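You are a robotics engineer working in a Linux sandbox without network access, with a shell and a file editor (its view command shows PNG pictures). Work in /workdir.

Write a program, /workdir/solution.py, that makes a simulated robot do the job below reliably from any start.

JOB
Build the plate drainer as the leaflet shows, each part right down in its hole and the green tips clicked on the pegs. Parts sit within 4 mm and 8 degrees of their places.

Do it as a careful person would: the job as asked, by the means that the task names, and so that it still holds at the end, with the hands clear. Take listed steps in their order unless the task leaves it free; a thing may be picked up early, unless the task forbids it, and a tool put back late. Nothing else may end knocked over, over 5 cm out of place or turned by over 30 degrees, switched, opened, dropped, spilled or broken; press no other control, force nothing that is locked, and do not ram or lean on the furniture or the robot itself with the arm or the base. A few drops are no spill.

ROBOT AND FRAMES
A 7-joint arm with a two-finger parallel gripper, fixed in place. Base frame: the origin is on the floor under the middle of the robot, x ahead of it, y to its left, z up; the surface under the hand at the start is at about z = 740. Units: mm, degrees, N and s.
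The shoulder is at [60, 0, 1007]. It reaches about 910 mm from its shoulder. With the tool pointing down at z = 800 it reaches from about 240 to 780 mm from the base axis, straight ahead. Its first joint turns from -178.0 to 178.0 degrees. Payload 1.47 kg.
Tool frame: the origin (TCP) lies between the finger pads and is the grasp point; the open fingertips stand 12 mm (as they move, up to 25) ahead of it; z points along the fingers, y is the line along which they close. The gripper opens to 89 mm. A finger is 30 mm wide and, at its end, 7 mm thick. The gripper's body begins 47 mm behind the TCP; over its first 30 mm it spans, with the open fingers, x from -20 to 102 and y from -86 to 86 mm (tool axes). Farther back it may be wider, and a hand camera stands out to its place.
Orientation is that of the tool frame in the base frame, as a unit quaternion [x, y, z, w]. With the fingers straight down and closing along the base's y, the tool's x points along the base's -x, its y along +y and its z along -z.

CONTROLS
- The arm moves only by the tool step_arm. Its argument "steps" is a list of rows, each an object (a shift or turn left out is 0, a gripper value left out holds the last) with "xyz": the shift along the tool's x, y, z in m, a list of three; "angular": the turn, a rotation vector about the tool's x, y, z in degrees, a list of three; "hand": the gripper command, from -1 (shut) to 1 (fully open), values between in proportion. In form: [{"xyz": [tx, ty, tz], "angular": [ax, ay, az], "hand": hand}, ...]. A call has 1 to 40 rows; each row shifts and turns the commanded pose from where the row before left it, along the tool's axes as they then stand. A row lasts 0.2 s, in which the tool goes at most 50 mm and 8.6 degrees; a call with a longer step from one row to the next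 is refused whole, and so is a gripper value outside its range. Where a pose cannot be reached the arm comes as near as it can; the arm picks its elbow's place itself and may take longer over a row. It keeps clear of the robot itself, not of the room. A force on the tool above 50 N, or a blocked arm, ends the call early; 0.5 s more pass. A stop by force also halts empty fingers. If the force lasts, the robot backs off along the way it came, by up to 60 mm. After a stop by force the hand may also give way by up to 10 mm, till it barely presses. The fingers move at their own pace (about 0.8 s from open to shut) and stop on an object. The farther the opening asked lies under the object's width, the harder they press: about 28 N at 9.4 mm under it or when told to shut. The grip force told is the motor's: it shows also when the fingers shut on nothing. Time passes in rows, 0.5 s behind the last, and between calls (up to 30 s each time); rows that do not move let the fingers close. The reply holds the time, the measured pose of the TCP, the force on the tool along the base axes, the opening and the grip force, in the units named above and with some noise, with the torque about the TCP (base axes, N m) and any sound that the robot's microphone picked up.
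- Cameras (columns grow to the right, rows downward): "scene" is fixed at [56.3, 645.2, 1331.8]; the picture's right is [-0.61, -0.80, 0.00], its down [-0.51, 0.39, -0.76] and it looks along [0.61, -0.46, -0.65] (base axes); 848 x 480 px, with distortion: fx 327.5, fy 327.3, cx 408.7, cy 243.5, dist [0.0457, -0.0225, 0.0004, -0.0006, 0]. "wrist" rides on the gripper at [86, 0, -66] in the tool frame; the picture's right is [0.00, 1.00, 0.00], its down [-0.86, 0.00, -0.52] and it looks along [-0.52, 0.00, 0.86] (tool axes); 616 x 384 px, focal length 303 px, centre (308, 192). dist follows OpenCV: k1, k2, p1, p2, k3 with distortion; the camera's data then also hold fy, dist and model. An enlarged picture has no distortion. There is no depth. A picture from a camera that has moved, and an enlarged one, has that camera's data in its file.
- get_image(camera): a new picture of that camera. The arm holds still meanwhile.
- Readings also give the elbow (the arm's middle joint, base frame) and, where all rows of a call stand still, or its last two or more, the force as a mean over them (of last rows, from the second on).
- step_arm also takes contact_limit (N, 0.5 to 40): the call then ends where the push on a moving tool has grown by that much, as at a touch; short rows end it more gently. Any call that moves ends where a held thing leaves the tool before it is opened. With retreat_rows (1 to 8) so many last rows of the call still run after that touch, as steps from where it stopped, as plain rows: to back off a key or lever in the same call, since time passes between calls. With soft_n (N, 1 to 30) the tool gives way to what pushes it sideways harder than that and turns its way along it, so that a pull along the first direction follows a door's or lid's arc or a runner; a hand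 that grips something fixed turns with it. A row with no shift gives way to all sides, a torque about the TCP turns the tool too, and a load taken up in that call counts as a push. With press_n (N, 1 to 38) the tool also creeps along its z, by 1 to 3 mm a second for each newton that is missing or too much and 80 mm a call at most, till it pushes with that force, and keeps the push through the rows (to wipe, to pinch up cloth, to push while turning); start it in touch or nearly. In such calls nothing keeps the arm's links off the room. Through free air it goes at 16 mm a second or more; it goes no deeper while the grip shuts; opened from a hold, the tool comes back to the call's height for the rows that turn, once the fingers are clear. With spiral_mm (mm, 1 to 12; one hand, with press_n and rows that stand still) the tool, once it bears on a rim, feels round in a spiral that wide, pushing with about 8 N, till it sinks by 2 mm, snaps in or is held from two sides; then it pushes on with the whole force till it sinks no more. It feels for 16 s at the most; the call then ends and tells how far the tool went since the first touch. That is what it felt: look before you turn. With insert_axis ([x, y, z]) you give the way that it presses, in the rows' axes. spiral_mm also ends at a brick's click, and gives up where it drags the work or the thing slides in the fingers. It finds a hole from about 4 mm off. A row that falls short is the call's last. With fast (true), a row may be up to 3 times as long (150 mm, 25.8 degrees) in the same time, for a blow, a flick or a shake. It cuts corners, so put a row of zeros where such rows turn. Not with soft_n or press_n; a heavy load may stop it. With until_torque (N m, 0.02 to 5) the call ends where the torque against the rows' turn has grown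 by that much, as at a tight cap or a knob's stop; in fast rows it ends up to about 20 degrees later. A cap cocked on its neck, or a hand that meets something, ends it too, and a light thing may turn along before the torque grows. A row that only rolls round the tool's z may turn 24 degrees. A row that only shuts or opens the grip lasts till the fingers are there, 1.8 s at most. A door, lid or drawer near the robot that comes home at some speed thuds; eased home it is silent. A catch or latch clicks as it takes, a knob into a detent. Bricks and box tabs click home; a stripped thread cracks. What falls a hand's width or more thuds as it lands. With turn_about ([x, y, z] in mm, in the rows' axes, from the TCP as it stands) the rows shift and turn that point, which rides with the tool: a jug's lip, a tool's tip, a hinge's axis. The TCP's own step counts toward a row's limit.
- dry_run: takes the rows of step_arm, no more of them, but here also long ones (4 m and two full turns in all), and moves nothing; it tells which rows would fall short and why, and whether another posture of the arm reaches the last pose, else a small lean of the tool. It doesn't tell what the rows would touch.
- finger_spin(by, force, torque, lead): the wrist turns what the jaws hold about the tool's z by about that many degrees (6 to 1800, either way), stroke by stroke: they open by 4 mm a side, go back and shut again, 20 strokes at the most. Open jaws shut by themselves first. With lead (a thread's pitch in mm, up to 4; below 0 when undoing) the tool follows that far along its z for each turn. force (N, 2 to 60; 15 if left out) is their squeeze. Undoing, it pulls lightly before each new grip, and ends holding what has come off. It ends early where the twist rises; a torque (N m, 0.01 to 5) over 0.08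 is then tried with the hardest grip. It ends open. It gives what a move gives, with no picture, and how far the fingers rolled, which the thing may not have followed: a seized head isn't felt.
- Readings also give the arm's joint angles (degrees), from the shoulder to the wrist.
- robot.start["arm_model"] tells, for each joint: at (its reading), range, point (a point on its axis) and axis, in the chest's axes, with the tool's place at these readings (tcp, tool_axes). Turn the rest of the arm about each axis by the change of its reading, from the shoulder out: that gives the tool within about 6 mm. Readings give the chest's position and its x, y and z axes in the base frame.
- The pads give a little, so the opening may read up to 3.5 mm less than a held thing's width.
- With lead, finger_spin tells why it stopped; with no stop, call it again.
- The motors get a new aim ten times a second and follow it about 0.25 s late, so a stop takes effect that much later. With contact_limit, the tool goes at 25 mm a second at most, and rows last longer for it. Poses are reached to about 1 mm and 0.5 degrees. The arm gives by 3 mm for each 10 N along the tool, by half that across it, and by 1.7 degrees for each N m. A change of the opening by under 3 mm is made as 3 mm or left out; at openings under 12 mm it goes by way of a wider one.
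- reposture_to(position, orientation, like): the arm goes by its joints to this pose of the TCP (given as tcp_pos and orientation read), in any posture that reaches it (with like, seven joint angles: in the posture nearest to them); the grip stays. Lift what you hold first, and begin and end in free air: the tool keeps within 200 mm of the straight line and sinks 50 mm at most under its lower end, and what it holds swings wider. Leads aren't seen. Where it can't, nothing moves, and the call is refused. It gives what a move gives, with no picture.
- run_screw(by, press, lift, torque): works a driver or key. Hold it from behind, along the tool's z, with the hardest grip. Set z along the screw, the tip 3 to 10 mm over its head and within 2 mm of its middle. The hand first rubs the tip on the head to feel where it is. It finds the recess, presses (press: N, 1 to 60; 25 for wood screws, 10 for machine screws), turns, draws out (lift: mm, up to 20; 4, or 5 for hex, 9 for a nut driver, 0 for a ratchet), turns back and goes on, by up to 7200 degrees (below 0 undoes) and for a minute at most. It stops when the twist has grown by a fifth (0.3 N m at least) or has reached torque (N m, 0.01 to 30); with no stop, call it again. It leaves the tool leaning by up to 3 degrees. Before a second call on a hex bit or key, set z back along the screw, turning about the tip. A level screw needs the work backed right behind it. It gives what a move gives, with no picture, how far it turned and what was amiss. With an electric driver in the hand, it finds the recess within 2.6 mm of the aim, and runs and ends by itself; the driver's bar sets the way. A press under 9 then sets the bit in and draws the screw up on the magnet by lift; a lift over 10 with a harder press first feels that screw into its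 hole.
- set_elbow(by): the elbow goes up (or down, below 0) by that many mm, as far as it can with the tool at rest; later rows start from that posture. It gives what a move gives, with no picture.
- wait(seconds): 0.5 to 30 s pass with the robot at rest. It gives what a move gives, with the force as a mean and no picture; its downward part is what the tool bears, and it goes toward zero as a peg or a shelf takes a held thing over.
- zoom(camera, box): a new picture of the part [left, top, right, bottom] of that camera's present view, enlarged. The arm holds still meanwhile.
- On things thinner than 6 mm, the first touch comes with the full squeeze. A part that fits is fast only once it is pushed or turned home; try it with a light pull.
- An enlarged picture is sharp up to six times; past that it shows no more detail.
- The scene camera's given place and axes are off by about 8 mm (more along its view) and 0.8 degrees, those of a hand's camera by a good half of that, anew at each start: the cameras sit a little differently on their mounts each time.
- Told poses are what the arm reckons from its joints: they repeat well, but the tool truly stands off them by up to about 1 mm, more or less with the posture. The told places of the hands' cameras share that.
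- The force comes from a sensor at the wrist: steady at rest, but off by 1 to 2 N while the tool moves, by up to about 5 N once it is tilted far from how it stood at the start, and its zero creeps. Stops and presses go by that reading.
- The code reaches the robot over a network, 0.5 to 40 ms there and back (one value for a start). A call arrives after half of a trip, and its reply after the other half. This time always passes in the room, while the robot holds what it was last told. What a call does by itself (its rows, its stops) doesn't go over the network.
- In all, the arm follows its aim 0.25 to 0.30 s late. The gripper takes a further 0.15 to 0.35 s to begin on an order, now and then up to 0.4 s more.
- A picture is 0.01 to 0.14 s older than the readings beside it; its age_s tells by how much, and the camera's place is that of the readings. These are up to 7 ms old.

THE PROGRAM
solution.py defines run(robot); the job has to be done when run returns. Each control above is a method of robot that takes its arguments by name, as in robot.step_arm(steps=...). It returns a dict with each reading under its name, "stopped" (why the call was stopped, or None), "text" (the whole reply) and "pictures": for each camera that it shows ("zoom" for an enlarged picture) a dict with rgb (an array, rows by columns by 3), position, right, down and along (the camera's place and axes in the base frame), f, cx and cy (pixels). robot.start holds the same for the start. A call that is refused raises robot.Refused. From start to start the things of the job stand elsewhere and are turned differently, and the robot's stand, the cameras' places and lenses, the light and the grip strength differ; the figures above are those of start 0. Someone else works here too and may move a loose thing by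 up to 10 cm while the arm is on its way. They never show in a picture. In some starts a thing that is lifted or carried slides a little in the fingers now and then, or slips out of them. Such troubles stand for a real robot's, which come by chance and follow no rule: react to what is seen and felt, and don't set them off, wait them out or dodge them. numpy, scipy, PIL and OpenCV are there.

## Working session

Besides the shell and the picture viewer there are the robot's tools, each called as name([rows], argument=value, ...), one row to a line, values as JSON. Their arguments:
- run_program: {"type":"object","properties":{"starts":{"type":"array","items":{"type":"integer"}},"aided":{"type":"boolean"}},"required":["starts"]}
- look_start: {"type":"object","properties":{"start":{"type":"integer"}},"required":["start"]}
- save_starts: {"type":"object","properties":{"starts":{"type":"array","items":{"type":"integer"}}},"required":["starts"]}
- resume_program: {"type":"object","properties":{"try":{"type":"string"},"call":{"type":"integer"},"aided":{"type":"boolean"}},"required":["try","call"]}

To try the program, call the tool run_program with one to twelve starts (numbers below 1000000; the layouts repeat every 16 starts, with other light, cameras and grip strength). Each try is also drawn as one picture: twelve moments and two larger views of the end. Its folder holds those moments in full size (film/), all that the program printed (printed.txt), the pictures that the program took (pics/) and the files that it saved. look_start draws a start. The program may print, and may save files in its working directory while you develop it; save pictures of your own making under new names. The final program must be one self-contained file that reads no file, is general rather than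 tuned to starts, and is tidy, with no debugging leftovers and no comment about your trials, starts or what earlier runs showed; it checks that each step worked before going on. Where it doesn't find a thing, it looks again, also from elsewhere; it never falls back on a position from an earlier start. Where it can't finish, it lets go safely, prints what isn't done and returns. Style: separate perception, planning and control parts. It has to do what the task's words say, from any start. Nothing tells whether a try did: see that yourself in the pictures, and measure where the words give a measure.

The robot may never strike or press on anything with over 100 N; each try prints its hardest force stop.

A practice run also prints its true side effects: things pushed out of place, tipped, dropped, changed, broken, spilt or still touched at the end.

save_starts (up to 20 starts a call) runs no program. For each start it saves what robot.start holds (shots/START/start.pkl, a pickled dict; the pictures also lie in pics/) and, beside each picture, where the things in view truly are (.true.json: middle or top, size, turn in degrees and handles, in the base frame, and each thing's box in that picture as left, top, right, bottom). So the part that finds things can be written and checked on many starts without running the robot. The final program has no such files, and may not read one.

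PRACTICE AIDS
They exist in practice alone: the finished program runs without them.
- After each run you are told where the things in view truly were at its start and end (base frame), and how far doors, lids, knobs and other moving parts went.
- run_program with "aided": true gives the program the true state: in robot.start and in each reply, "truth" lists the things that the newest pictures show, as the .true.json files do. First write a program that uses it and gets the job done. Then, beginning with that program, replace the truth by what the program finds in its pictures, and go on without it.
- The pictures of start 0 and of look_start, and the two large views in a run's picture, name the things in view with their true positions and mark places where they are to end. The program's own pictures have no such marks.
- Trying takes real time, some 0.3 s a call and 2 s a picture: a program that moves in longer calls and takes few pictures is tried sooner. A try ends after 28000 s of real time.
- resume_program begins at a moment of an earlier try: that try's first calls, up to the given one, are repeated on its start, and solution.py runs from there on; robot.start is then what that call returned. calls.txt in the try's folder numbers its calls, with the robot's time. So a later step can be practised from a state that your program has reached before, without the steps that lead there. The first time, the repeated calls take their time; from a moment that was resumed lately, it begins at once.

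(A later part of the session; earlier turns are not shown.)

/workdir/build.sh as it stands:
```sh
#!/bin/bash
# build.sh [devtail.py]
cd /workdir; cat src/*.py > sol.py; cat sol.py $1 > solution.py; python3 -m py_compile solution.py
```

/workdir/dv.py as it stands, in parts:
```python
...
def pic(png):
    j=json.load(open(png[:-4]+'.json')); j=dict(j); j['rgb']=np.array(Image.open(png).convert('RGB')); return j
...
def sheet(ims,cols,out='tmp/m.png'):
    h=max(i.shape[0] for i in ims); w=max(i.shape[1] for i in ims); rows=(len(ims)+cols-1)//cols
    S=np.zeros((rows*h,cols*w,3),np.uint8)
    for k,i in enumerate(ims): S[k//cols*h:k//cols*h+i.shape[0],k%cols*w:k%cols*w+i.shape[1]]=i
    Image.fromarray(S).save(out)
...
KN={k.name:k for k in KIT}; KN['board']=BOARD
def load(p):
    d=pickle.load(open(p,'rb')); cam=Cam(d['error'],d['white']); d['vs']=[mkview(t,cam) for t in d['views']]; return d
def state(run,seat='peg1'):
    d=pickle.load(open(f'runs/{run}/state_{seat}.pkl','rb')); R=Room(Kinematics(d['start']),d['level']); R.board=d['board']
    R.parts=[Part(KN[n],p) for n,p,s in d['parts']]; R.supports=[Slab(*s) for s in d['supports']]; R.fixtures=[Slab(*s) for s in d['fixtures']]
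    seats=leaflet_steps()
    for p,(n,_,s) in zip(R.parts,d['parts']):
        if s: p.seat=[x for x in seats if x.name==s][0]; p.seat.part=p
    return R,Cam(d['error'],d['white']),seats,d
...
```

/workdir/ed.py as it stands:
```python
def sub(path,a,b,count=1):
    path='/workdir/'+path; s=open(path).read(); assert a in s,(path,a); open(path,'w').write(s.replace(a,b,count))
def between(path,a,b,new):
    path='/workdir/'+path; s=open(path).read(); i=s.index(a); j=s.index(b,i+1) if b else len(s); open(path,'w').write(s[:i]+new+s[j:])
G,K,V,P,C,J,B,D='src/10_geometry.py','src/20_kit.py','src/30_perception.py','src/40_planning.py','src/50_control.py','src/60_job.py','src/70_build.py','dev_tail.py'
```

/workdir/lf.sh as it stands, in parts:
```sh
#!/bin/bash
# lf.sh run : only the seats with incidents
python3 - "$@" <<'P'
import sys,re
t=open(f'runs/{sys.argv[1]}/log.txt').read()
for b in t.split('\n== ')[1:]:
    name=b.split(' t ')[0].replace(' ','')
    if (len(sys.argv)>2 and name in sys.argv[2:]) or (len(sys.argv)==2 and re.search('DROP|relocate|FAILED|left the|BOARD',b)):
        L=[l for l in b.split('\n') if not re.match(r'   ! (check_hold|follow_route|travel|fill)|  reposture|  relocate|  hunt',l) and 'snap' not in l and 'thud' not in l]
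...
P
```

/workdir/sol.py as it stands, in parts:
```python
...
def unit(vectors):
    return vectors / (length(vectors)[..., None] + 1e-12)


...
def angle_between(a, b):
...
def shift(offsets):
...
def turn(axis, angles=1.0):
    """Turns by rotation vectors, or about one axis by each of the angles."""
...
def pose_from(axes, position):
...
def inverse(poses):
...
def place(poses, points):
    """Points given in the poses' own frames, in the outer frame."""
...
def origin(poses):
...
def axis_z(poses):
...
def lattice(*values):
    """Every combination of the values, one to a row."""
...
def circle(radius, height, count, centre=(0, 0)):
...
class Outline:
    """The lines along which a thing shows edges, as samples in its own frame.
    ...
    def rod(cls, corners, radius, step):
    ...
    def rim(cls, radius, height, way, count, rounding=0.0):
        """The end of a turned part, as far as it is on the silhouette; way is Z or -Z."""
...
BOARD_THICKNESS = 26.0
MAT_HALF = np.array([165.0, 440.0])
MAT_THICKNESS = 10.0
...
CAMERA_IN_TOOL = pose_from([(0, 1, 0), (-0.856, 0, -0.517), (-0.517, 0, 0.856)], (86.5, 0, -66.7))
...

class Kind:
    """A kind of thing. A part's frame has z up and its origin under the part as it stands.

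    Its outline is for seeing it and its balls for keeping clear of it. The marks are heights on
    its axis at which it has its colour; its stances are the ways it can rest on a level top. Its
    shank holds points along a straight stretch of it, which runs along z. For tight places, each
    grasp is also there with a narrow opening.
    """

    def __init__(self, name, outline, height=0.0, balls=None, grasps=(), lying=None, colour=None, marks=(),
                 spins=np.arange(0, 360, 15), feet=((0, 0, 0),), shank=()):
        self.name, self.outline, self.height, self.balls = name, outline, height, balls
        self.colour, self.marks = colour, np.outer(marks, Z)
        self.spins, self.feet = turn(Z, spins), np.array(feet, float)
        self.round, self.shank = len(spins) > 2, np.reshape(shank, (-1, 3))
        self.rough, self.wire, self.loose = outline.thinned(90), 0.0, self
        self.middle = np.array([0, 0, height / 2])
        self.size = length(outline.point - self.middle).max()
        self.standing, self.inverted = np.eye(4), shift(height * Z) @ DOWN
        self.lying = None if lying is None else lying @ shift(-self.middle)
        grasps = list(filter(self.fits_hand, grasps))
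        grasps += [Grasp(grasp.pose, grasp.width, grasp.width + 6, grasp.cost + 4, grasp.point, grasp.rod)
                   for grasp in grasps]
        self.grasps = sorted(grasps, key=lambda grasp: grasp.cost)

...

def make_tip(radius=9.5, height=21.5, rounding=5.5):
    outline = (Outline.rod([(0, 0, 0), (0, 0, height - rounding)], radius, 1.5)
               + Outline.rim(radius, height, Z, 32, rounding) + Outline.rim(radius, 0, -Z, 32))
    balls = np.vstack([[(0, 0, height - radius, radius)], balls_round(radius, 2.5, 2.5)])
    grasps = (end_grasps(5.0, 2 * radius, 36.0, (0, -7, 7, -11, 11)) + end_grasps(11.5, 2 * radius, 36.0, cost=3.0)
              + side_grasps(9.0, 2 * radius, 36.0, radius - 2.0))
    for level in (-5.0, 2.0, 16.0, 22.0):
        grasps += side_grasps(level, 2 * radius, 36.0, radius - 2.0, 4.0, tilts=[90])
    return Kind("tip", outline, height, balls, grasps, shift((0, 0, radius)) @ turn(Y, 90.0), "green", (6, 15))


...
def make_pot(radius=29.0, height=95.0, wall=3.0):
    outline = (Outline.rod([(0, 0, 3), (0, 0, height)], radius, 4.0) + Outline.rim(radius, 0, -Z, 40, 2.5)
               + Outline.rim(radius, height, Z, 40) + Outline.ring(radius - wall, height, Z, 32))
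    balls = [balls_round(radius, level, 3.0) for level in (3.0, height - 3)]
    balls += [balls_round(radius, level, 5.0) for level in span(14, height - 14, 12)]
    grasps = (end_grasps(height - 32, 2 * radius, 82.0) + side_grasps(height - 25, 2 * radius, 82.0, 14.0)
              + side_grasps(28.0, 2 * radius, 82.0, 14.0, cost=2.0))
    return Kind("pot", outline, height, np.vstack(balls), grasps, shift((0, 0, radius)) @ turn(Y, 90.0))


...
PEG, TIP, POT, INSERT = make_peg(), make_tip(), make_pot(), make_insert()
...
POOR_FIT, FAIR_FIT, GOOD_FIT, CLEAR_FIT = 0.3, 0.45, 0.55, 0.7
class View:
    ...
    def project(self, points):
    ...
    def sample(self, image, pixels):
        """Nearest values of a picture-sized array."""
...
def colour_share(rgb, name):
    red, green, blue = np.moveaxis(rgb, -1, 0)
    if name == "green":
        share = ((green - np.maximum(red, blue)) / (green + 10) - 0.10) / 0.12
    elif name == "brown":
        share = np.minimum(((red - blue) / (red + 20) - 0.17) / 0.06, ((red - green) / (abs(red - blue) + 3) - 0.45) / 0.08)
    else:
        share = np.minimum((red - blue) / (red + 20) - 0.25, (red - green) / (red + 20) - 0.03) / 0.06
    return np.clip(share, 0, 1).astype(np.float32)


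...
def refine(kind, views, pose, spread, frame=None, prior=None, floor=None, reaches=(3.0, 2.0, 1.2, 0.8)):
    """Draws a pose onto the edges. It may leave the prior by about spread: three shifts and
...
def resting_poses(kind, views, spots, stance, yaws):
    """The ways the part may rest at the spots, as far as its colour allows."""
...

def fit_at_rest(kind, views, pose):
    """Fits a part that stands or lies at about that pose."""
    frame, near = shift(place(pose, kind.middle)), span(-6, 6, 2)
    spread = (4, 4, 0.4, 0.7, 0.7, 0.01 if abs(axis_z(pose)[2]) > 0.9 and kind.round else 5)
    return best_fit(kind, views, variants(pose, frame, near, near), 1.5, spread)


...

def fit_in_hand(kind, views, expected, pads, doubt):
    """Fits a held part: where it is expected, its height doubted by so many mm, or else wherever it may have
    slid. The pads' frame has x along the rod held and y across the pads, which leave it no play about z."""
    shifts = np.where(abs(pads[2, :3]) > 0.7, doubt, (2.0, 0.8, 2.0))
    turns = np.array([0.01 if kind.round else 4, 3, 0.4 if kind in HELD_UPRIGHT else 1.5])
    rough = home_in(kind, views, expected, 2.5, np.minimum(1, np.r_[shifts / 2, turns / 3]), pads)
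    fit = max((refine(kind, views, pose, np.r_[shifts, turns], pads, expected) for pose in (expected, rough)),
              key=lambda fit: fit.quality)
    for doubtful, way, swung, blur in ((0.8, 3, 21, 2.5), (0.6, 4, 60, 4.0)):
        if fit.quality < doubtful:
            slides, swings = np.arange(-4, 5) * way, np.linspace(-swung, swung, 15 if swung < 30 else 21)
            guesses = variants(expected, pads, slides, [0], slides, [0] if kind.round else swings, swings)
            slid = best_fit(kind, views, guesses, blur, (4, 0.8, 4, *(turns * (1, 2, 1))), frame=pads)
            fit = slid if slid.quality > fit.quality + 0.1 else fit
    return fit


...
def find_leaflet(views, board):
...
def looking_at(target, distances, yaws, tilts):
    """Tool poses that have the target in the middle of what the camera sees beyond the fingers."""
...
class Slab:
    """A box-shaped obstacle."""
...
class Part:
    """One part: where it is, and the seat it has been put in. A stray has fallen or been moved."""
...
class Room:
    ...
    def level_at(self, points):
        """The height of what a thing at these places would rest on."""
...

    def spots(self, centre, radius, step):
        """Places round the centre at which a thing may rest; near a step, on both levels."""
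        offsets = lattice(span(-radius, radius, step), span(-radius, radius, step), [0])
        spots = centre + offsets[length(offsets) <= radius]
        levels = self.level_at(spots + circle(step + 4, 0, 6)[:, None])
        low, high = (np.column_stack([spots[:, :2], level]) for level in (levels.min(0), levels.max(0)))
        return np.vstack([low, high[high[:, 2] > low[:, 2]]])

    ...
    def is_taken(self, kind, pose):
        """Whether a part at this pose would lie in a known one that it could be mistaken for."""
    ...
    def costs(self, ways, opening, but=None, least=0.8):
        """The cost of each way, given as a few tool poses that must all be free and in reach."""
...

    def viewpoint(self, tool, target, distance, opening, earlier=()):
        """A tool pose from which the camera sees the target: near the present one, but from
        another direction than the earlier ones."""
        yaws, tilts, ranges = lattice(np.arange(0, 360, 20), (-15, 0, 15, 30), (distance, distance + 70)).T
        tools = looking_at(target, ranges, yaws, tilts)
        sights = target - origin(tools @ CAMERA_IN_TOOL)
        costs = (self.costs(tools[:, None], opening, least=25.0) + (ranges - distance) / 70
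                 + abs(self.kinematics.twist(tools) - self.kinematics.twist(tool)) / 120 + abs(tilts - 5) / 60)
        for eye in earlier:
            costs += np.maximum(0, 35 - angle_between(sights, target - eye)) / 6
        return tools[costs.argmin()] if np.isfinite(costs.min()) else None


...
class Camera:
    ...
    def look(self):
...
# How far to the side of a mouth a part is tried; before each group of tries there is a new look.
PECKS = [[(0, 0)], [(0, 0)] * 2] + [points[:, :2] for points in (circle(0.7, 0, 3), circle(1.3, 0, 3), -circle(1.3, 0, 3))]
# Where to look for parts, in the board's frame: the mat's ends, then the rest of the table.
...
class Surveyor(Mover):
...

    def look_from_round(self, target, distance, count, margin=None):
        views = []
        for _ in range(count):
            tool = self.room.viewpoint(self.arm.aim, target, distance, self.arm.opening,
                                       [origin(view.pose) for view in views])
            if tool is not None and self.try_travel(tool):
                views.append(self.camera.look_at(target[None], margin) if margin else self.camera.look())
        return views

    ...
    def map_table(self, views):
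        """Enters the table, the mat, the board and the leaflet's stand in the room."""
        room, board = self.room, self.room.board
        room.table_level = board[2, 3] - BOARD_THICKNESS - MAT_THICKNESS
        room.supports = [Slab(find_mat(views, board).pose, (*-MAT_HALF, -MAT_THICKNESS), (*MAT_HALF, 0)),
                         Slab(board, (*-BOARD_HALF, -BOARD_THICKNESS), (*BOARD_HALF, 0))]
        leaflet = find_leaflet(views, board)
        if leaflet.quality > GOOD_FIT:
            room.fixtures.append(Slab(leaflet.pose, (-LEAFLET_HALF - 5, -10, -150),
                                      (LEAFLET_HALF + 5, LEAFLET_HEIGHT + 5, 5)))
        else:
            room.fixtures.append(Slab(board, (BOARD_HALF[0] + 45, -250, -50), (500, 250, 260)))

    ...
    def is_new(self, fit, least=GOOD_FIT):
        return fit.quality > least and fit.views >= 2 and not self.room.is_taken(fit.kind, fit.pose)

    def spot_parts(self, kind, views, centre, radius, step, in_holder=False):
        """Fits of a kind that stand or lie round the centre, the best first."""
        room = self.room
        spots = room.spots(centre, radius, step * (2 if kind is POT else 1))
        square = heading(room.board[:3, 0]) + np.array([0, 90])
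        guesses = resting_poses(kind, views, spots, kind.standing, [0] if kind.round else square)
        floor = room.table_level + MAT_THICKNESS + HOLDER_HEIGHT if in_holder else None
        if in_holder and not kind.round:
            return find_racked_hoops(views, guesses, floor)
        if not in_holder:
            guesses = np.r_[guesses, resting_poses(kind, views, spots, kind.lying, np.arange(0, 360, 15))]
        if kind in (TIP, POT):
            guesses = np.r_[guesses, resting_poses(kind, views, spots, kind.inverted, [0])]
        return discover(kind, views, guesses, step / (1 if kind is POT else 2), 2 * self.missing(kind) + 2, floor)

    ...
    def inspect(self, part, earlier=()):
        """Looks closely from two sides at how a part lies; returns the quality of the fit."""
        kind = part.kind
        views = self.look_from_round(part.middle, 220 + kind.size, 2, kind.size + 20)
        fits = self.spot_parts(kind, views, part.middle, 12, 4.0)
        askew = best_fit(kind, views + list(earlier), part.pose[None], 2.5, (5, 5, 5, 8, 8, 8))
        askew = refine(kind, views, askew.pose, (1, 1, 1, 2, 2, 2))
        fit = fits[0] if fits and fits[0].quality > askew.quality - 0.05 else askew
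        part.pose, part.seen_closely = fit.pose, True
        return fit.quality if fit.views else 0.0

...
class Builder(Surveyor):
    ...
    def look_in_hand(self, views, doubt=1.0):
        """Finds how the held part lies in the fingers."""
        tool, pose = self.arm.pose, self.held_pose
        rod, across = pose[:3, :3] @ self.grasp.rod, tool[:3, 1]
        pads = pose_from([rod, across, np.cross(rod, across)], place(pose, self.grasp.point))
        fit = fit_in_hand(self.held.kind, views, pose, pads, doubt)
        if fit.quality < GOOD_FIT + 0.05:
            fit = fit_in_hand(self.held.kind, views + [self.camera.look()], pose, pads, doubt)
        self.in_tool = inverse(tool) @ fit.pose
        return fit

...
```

```bash
cd /workdir && cat > t36.py <<'P'
from dv import *
for kn,(a,b) in(('pot',(21,27.5)),('tip',(2,7.5))):
  out=[]
  fs=sorted(glob.glob(f'runs/0[12][0-9]_*/o*_{kn}*_inspect.pkl'))+sorted(glob.glob(f'runs/022_*/o*_{kn}*_pick.pkl'))+sorted(glob.glob(f'runs/022_start19/o*_insert_seat.pkl'))[:0]
  for f in fs:
    d=load(f); n,p=d['items'][0]
    if n!=kn: continue
    k=KN[n]
    for v in d['vs']:
        g=v.rgb.mean(-1)
        for end,(h,s) in enumerate(((0,-1),(k.height,1))):
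            c=place(p,h*Z); cos=unit(origin(v.pose)-c)@axis_z(p)*s
            if cos>.15:
                i,o=(v.sample(g,v.project(place(p,circle(r,h,24)))) for r in(a,b))
                out.append((round(float(1-np.median(i/(o+1))),2),round(float(cos),1),end,f[6:8]+'s'+f.split('/')[1][9:]))
  out.sort(); print(kn,len(out)); print(out if kn=='pot' else out[:8]+out[-40:])
P
python3 t36.py
```

```text
pot 33
[(-0.19, 0.3, 0, '22s16'), (-0.03, 0.2, 1, '21s5'), (-0.0, 0.2, 0, '21s5'), (0.01, 0.3, 1, '21s5'), (0.25, 0.2, 1, '22s16'), (0.28, 0.2, 1, '22s22'), (0.29, 0.2, 1, '22s18'), (0.3, 0.2, 1, '22s26'), (0.36, 0.6, 1, '22s26'), (0.37, 0.6, 1, '22s18'), (0.43, 0.7, 0, '22s22'), (0.43, 0.8, 1, '22s22'), (0.44, 0.7, 0, '22s26'), (0.46, 0.7, 0, '22s22'), (0.47, 0.7, 0, '22s18'), (0.48, 0.7, 0, '22s18'), (0.48, 0.7, 1, '21s14'), (0.52, 0.7, 0, '22s26'), (0.54, 0.7, 1, '22s17'), (0.54, 0.7, 1, '22s20'), (0.54, 0.8, 1, '22s17'), (0.55, 1.0, 0, '22s26'), (0.56, 0.8, 1, '22s24'), (0.56, 1.0, 1, '22s17'), (0.57, 0.8, 1, '22s17'), (0.57, 0.8, 1, '22s27'), (0.57, 0.9, 1, '22s17'), (0.58, 0.9, 1, '22s17'), (0.59, 0.8, 1, '22s20'), (0.59, 0.9, 0, '22s22'), (0.59, 1.0, 0, '22s18'), (0.6, 0.9, 1, '21s14'), (0.62, 0.9, 1, '22s20')]
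tip 158
[(-1.97, 0.5, 1, '22s16'), (-0.59, 0.9, 1, '20s2'), (-0.55, 0.9, 1, '20s2'), (-0.54, 0.9, 1, '20s2'), (-0.54, 0.9, 1, '20s2'), (-0.5, 0.9, 1, '20s2'), (-0.29, 0.8, 1, '22s20'), (-0.2, 0.9, 0, '21s12'), (0.1, 0.7, 1, '22s21'), (0.1, 0.8, 1, '20s14'), (0.1, 0.8, 1, '20s5'), (0.1, 0.8, 1, '22s22'), (0.1, 0.8, 1, '22s27'), (0.1, 0.9, 1, '22s26'), (0.11, 0.9, 1, '22s24'), (0.11, 0.9, 1, '22s26'), (0.12, 0.3, 1, '22s21'), (0.12, 0.9, 1, '22s24'), (0.13, 0.2, 1, '22s21'), (0.13, 0.8, 1, '22s21'), (0.13, 0.9, 1, '22s21'), (0.14, 0.8, 1, '22s27'), (0.16, 0.8, 1, '21s5'), (0.19, 0.3, 1, '21s14'), (0.2, 0.2, 1, '22s20'), (0.21, 0.3, 0, '21s14'), (0.23, 0.2, 0, '22s19'), (0.35, 0.5, 1, '21s2'), (0.39, 0.4, 0, '22s21'), (0.41, 0.2, 0, '20s2'), (0.42, 0.2, 0, '22s16'), (0.43, 0.2, 0, '22s20'), (0.47, 0.2, 0, '22s27'), (0.51, 0.2, 0, '22s16'), (0.53, 0.3, 0, '21s14'), (0.53, 0.3, 0, '22s19'), (0.55, 0.3, 0, '21s2'), (0.57, 0.5, 0, '21s2'), (0.59, 0.2, 0, '22s18'), (0.6, 0.3, 0, '22s18'), (0.6, 0.6, 0, '21s2'), (0.61, 0.3, 0, '22s21'), (0.61, 0.5, 0, '20s2'), (0.61, 0.5, 0, '20s5'), (0.64, 0.4, 0, '22s18'), (0.64, 0.6, 0, '22s27'), (0.66, 0.5, 0, '22s16'), (0.68, 0.5, 0, '20s12')]
```

```bash
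cd /workdir && cat > tmp/e1.py <<'P'
from ed import *
sub(K,'''                 spins=np.arange(0, 360, 15), feet=((0, 0, 0),), shank=()):''','''                 spins=np.arange(0, 360, 15), feet=((0, 0, 0),), shank=(), bore=None):''')
sub(K,'''        self.colour, self.marks = colour, np.outer(marks, Z)''','''        self.colour, self.marks, self.bore = colour, np.outer(marks, Z), bore''')
sub(K,'''class Kind:
    """A kind''','''class Bore:
    """The hollow at one end of a part. At the inner radius it is darker than at the outer, by over the gloom."""

    def __init__(self, end, inner, outer, gloom):
        self.end, self.inner, self.outer, self.gloom = end, inner, outer, gloom


class Kind:
    """A kind''')
sub(K,'''def make_tip(radius=9.5, height=21.5, rounding=5.5):
    outline = (Outline.rod([(0, 0, 0), (0, 0, height - rounding)], radius, 1.5)
               + Outline.rim(radius, height, Z, 32, rounding) + Outline.rim(radius, 0, -Z, 32))''','''def make_tip(radius=9.5, height=21.8, rounding=5.5):
    outline = (Outline.rod([(0, 0, 1), (0, 0, height - rounding)], radius, 1.5)
               + Outline.rim(radius, height, Z, 32, rounding) + Outline.rim(radius, 0, -Z, 32, 1.0))''')
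sub(K,'''turn(Y, 90.0), "green", (6, 15))''','''turn(Y, 90.0), "green", (6, 15),
                bore=Bore(0.0, 2.0, 7.5, 0.4))''')
sub(K,'''np.vstack(balls), grasps, shift((0, 0, radius)) @ turn(Y, 90.0))''','''np.vstack(balls), grasps, shift((0, 0, radius)) @ turn(Y, 90.0),
                bore=Bore(height, radius - wall - 5, radius - wall / 2, 0.15))''')
sub(V,'''        share = np.minimum(((red - blue) / (red + 20) - 0.17) / 0.06, ((red - green) / (abs(red - blue) + 3) - 0.45) / 0.08)''','''        share = np.minimum(((red - blue) / (red + 20) - 0.17) / 0.06,
                           ((red - green) / (abs(red - blue) + 3) - 0.45) / 0.08)''')
sub(V,'''def fit_at_rest(''','''def is_reversed(kind, views, pose):
    """Whether the pictures show a part's bore at the other end than this pose has it; the outline hardly tells."""
    bore, vote = kind.bore, 0.0
    for height, way in ((0.0, -1), (kind.height, 1)) if bore else ():
        for view in views:
            facing = way * unit(origin(view.pose) - place(pose, height * Z)) @ axis_z(pose)
            inner, outer = (view.sample(view.rgb, view.project(place(pose, circle(radius, height, 24)))).sum(-1)
                            for radius in (bore.inner, bore.outer))
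            hollow = np.clip((1 - np.median(inner / (outer + 3)) - bore.gloom) / 0.15, -1, 1)
            vote += max(0.0, facing - 0.15) * hollow * (1 if height == bore.end else -1)
    return vote < 0


def fit_at_rest(''')
sub(V,'''def fit_in_hand(kind, views, expected, pads, doubt):
    """Fits a held part: where it is expected, its height doubted by so many mm, or else wherever it may have
    slid. The pads' frame has x along the rod held and y across the pads, which leave it no play about z."""
''','''def fit_in_hand(kind, views, expected, pads, doubt, squeeze):
    """Fits a held part: where it is expected, its height doubted by so many mm, or else wherever it may have
    slid. The pads' frame has x along the rod held and y across the pads, which leave it no play about z.
    They narrow the part by a share of its width, the squeeze."""
    squashed = inverse(expected) @ pads @ np.diag([1, 1 - squeeze, 1 + squeeze / 4, 1]) @ inverse(pads) @ expected
    expected = expected @ squashed
''')
sub(V,'''            fit = slid if slid.quality > fit.quality + 0.1 else fit
    return fit''','''            fit = slid if slid.quality > fit.quality + 0.1 else fit
    fit.pose = fit.pose @ inverse(squashed)
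    return fit''')
sub(B,'''        fit = fit_in_hand(self.held.kind, views, pose, pads, doubt)
        if fit.quality < GOOD_FIT + 0.05:
            fit = fit_in_hand(self.held.kind, views + [self.camera.look()], pose, pads, doubt)''','''        squeeze = max(0.0, 1 - (self.arm.opening + 0.5) / self.grasp.width) if self.held.kind is TIP else 0.0
        fit = fit_in_hand(self.held.kind, views, pose, pads, doubt, squeeze)
        if fit.quality < GOOD_FIT + 0.05:
            fit = fit_in_hand(self.held.kind, views + [self.camera.look()], pose, pads, doubt, squeeze)''')
sub(J,'''        if kind in (TIP, POT):
            guesses = np.r_[guesses, resting_poses(kind, views, spots, kind.inverted, [0])]
''','')
sub(J,'''PECKS = [[(0, 0)], [(0, 0)] * 2] + [points[:, :2] for points in (circle(0.7, 0, 3), circle(1.3, 0, 3), -circle(1.3, 0, 3))]''','''PECKS = [[(0, 0)], [(0, 0)] * 2] + [circle(radius, 0, 3)[:, :2] for radius in (0.7, 1.3, -1.3)]''')
sub(J,'''    def look_from_round(self, target, distance, count, margin=None):
        views = []
        for _ in range(count):
            tool = self.room.viewpoint(self.arm.aim, target, distance, self.arm.opening,
                                       [origin(view.pose) for view in views])''','''    def look_from_round(self, target, distance, count, margin=None, axis=None):
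        """Pictures of the target from so many sides; with an axis, the first looks along it as nearly as it can."""
        views = []
        for _ in range(count):
            tool = self.room.viewpoint(self.arm.aim, target, distance, self.arm.opening,
                                       [origin(view.pose) for view in views], None if views else axis)''')
sub(P,'''    def viewpoint(self, tool, target, distance, opening, earlier=()):
        """A tool pose from which the camera sees the target: near the present one, but from
        another direction than the earlier ones."""''','''    def viewpoint(self, tool, target, distance, opening, earlier=(), axis=None):
        """A tool pose from which the camera sees the target: near the present one, but from
        another direction than the earlier ones, and along the axis if there is one."""''')
sub(P,'''        return tools[costs.argmin()] if np''','''        if axis is not None:
            costs += 15 * np.maximum(0, 0.7 - abs(unit(sights) @ axis))
        return tools[costs.argmin()] if np''')
sub(J,'''        views = self.look_from_round(part.middle, 220 + kind.size, 2, kind.size + 20)
''','''        views = self.look_from_round(part.middle, 220 + kind.size, 2, kind.size + 20,
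                                     axis_z(part.pose) if kind.bore else None)
''')
sub(J,'''        part.pose, part.seen_closely = fit.pose, True
''','''        if is_reversed(kind, views, fit.pose):
            fit = refine(kind, views, fit.pose @ kind.inverted, (2, 2, 1, 2, 2, 2))
        part.pose, part.seen_closely = self.room.settled(kind, fit.pose), True
''')
sub(P,'''    def spots(self''','''    def settled(self, kind, pose):
        """The pose raised out of its support, into which a fit may reach a little."""
        balls = Part(kind, pose).balls()
        depths = self.level_at(balls[:, :3]) - balls[:, 2] + balls[:, 3]
        return shift(depths[depths < 4].max(initial=0) * Z) @ pose

    def spots(self''')
P
PYTHONPATH=. python3 tmp/e1.py && ./build.sh && python3 - <<'P'
from dv import *
t=looking_at(np.zeros(3),np.full(6,300.),np.zeros(6),np.array([-30,-15,0,15,30,45])); print(angle_between(origin(t@CAMERA_IN_TOOL),Z))
ims=[]
for st,run in((0,'022_start16'),(5,'022_start21'),(3,'022_start19'),(12,'021_start12')):
    p=pic(glob.glob(f'shots/{st}/pics/*scene.png')[0]); R,*_=state(run); im=p['rgb'].copy()
    K=np.array([[p['f'],0,p['cx']],[0,p['f'],p['cy']],[0,0,1]]); C=pose_from([p[k] for k in('right','down','along')],p['position'])
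    for x,y in lattice(range(-300,501,100),range(-800,801,100)):
        l=place(inverse(C)@R.board,(x,y,-36))
        if l[2]>50 and abs(l[0]/l[2])<1.4:
            q=cv2.projectPoints(l[None],np.zeros(3),np.zeros(3),K,np.array(p['dist'],float))[0][0,0]; cv2.circle(im,tuple(int(a) for a in q),2,(255,0,0) if abs(y)!=600 and x!=400 else (0,0,255),-1)
    ims.append(im)
sheet(ims,2)
P
```

```text
[52.04 37.04 22.04  7.04  7.96 22.96]
```

View /workdir/tmp/m.png

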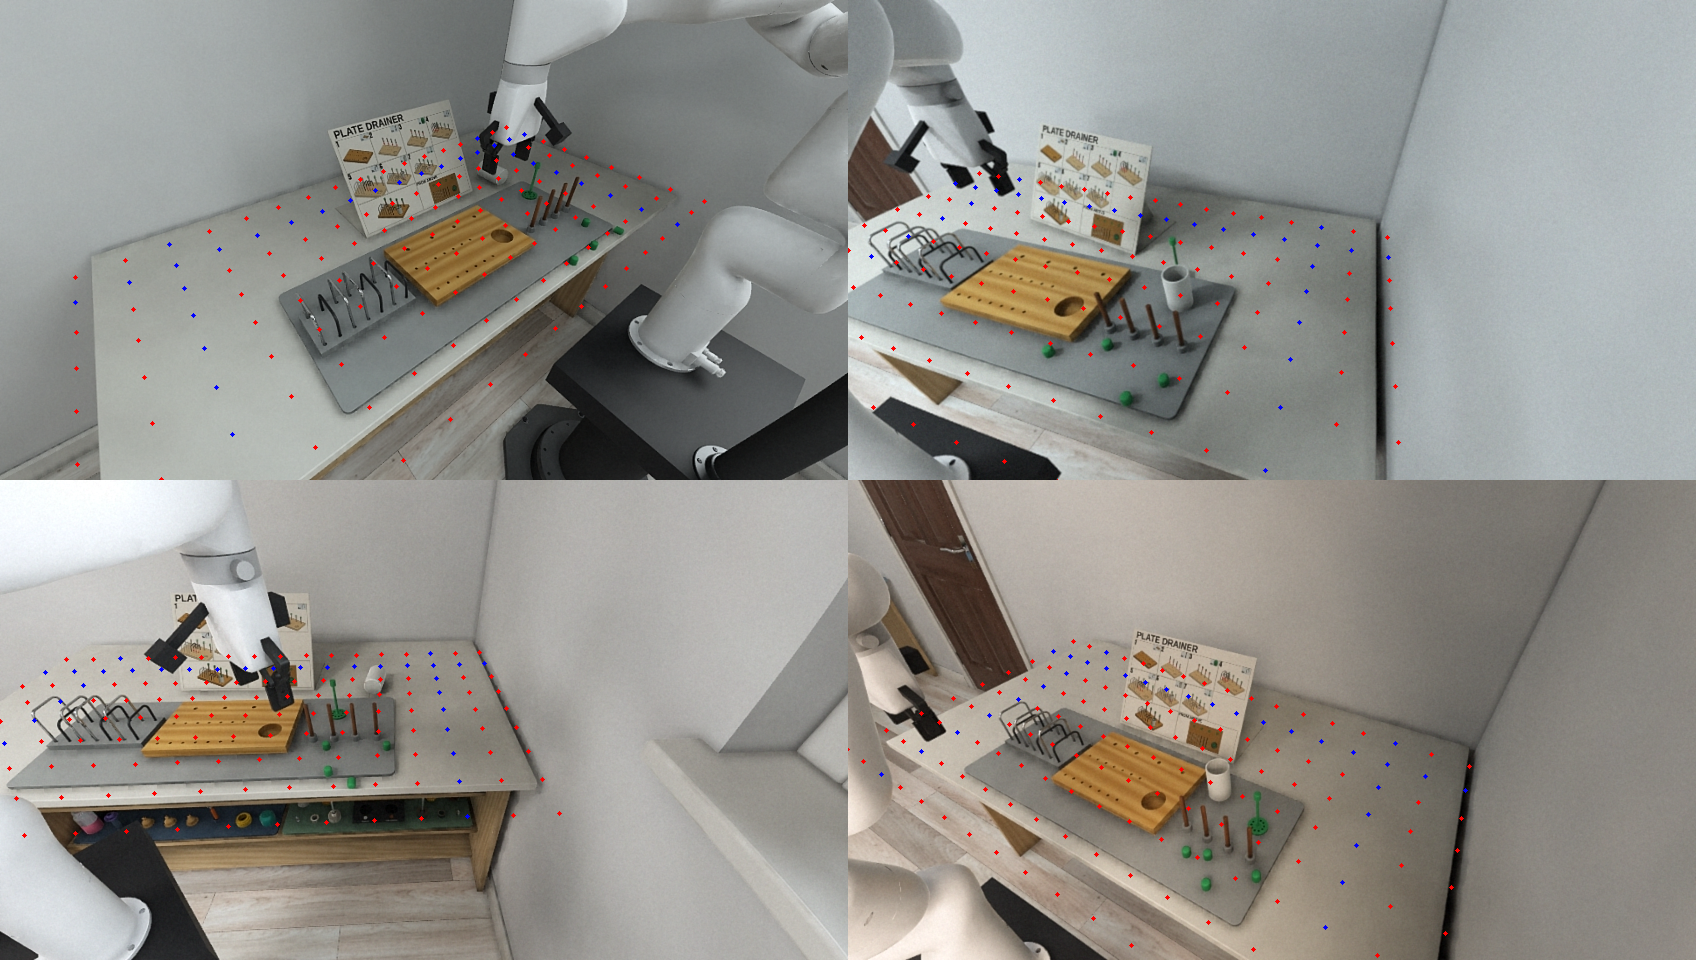

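```bash
cd /workdir && cat > tmp/e2.py <<'P'
from ed import *
sub(P,'(-15, 0, 15, 30), (distance','(-30, -15, 0, 15, 30), (distance')
sub(K,'''MAT_HALF =''','''# The part of the table round the board in which the hand may work; walls stand beyond.
WORK_LOW, WORK_HIGH = np.array([-260.0, -720.0]), np.array([500.0, 720.0])
MAT_HALF =''')
sub(J,'''        leaflet = find_leaflet(views, board)
''','''        room.fixtures += [Slab(board, (left, near, -50), (3000, far, 3000)) for left, near, far in
                          ((WORK_HIGH[0], -3000, 3000), (-3000, -3000, WORK_LOW[1]), (-3000, WORK_HIGH[1], 3000))]
        leaflet = find_leaflet(views, board)
''')
sub(J,'''        return fit.quality > least and fit.views >= 2 and not self.room.is_taken(fit.kind, fit.pose)''','''        spot = place(inverse(self.room.board) @ fit.pose, fit.kind.middle)[:2]
        return (fit.quality > least and fit.views >= 2 and (spot > WORK_LOW).all() and (spot < WORK_HIGH).all()
                and not self.room.is_taken(fit.kind, fit.pose))''')
P
PYTHONPATH=. python3 tmp/e2.py; for s in 17 18 22 23 26; do echo "--$s"; N=8 ./lf.sh 022_start$s; done; for s in 22 26; do N=12 ./lf.sh 022_start$s insert pot; done
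```

```text
--17
== pot t 526.0 # 348
 ! take Lost('the pot was lost')
 -> pot [ 103. -257. 22.] 0 missing 0
--18
== hoop 4 t 447.6 # 275
 #282 460.1 ['stopped in row 3: the held thing left the tool; is now the measured one'] [-18.5, 783.1, 899.1] [0.1, -0.4, 0.2] 0.0
 ! take Lost('the tall hoop was lost')
 -> tall hoop [-12. 421. 29.] 2 missing 0
== hoop 5 t 546.8 # 321
 #328 561.6 ['stopped in row 3: the held thing left the tool; is now the measured one'] [121.6, 636.9, 866.4] [0.3, 0.0, -0.2] 0.0
 ! take Lost('the low hoop was lost')
 -> low hoop [-10. 208. 10.] 9 missing 0
--22
== insert t 616.1 # 403
 -> insert [ 53. -284. 35.] 0 missing 0
The plate drainer is built.

--23
== tip 3 t 247.7 # 152
 ! take Lost('the tip was lost')
 -> tip [-104. -338. -19.] 179 missing 0
 no plan
--26
== tip 4 t 278.0 # 170
 ! take Lost('the tip was lost')
 -> tip [ -88. -407. -16.] 0 missing 0
== pot t 528.9 # 356
 inspect 0.94 flat [(0.94, 66, -278, 23, 180, 'X')] askew [(0.94, 66, -278, 23, 180, 'X')] [ 0. -0. -1.]
 plan 6.6 lean 60 twist 92 grasp 15 stop [ 55. -275. 3.] cpu 7.1
 confirm q 0.93 moved [ 0.08 0.52 -0.04] tilt 179.7
 inhand q 0.93 foot [-0.55 1.43 -0.1 ] rot [ 0.39 -0.15 0.67] w 58.0
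 press 2.5 #371 from [[128.4, -206.6, 7.8]] to [[128.7, -207.4, 2.7]] F [-0.1, 0.0, 2.2] dt 3.2
 inspect 0.84 flat [(0.84, 53, -273, 3, 89, 'X')] askew [(0.83, 53, -273, 3, 91, 'X')] [0.7 0.71 0.01]
 plan 3.6 lean 29 twist 57 grasp 8 stop None cpu 0.9
 confirm q 0.83 moved [-0.01 -1.59 0.47] tilt 90.0
 inhand q 0.85 foot [-0.36 0.25 -1.86] rot [ 0.35 -1.86 0.61] w 57.2
 mouth q 0.43 [-0.25 0.87 0.27] tilt 0.0
 press 4 #395 from [[0.2, -0.2, 1.9]] to [[0.3, -1.3, -13.5]] F [1.5, -1.4, -0.1] dt 4.3
 ...(15)  check q 0.90 off [0.42 0.63 0.21] tilt 0.4
== insert t 616.1 # 403
 inspect 0.64 flat [(0.64, 248, -281, -20, 99, 'X')] askew [(0.61, 249, -281, -20, 100, 'X')] [ 0.98 0.11 -0.16]
 plan 10.3 lean 36 twist 16 grasp 21 stop [ 55. -275. -10.] cpu 11.1
 confirm q 0.70 moved [ 1.34 2.32 -0.08] tilt 98.9
 inhand q 0.66 foot [-2.26 -2.03 -3.48] rot [-0.52 -0.51 0.52] w 16.0
 press 2.5 #419 from [[94.3, -103.2, 4.3]] to [[94.5, -102.6, -2.3]] F [-0.2, -0.2, 2.6] dt 6.3
 inspect 0.68 flat [(0.68, 54, -276, -10, 98, 'X')] askew [(0.67, 55, -277, -10, 101, 'X')] [ 0.01 -0.99 -0.14]
 plan 4.4 lean 23 twist 110 grasp 9 stop None cpu 1.2
 confirm q 0.74 moved [ 2.15 -1.58 -0.04] tilt 98.0
 inhand q 0.81 foot [-0.99 -0.49 5.9 ] rot [-0. -1.61 0.02] w 16.0
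 mouth q 0.00 [0. 0. 0.] tilt 0.0
 press 4 #440 from [[0.6, -0.3, 2.7]] to [[0.6, -0.1, 2.6]] F [-0.7, 0.5, 2.8] dt 2.1
 ...(46) 
== pot t 616.4 # 399
 inspect 0.94 flat [(0.94, 65, -250, 22, 180, 'X')] askew [(0.7, 65, -249, 19, 178, 'X')] [ 0. 0. -1.]
 plan 6.3 lean 60 twist 86 grasp 15 stop [ 55. -275. 3.] cpu 6.8
 confirm q 0.89 moved [0.29 0.24 0.22] tilt 179.8
 inhand q 0.74 foot [-1.21 0.15 -0.78] rot [0.07 0.24 0.11] w 58.0
 press 2.5 #414 from [[129.5, -207.0, 9.5]] to [[128.9, -207.0, 3.4]] F [0.4, 0.1, 2.0] dt 3.2
 inspect 0.86 flat [(0.86, 69, -291, 3, 90, 'X')] askew [(0.36, 59, -281, 8, 91, 'X')] [0.71 0.7 0. ]
 plan 3.9 lean 21 twist 59 grasp 10 stop None cpu 0.7
 confirm q 0.87 moved [-0.04 0.17 -0.05] tilt 89.9
 inhand q 0.87 foot [ 1.28 -0.36 0.55] rot [-0.06 0.12 -0.21] w 57.6
 mouth q 0.42 [-0.06 0.34 -0.06] tilt 0.0
 press 4 #439 from [[0.1, 0.0, 2.3]] to [[-0.4, -0.1, -10.2]] F [-1.5, 0.1, 3.6] dt 4.4
 ...(15)  check q 0.92 off [ 0.44 -0.29 0.17] tilt 0.1
== insert t 707.5 # 447
 inspect 0.80 flat [(0.8, 258, -271, -20, 102, 'X')] askew [(0.81, 258, -271, -20, 102, 'X')] [ 0.97 -0.11 -0.2 ]
 plan 12.1 lean 33 twist 6 grasp 40 stop [ 55. -275. -10.] cpu 14.2
 confirm q 0.72 moved [ 0.8 -0.66 -0.05] tilt 101.7
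 inhand q 0.81 foot [ 0.81 -0.25 1.53] rot [-0.02 0.63 0.02] w 6.8
 press 2.5 #463 from [[54.0, -203.1, 4.3]] to [[53.9, -202.6, -0.8]] F [-0.8, -0.4, 2.4] dt 6.3
 inspect 0.70 flat [(0.7, 54, -275, -9, 99, 'X')] askew [(0.7, 54, -275, -9, 99, 'X')] [ 0.7 0.69 -0.16]
 plan 5.3 lean 9 twist 58 grasp 12 stop None cpu 1.0
 confirm q 0.76 moved [-0.02 1.06 0.1 ] tilt 98.5
 inhand q 0.65 foot [-0.24 -0.65 3.26] rot [0. 1.82 0.09] w 16.1
 mouth q 0.07 [0. 0. 0.] tilt 1.1
 press 4 #485 from [[-0.1, -0.6, 2.4]] to [[-0.0, -0.6, -13.6]] F [-1.8, 0.0, 4.2] dt 4.3
 ...(17) 
```

```bash
cd /workdir && python3 mkdev.py && python3 -c "import solution"
```

```text
(no output)
```

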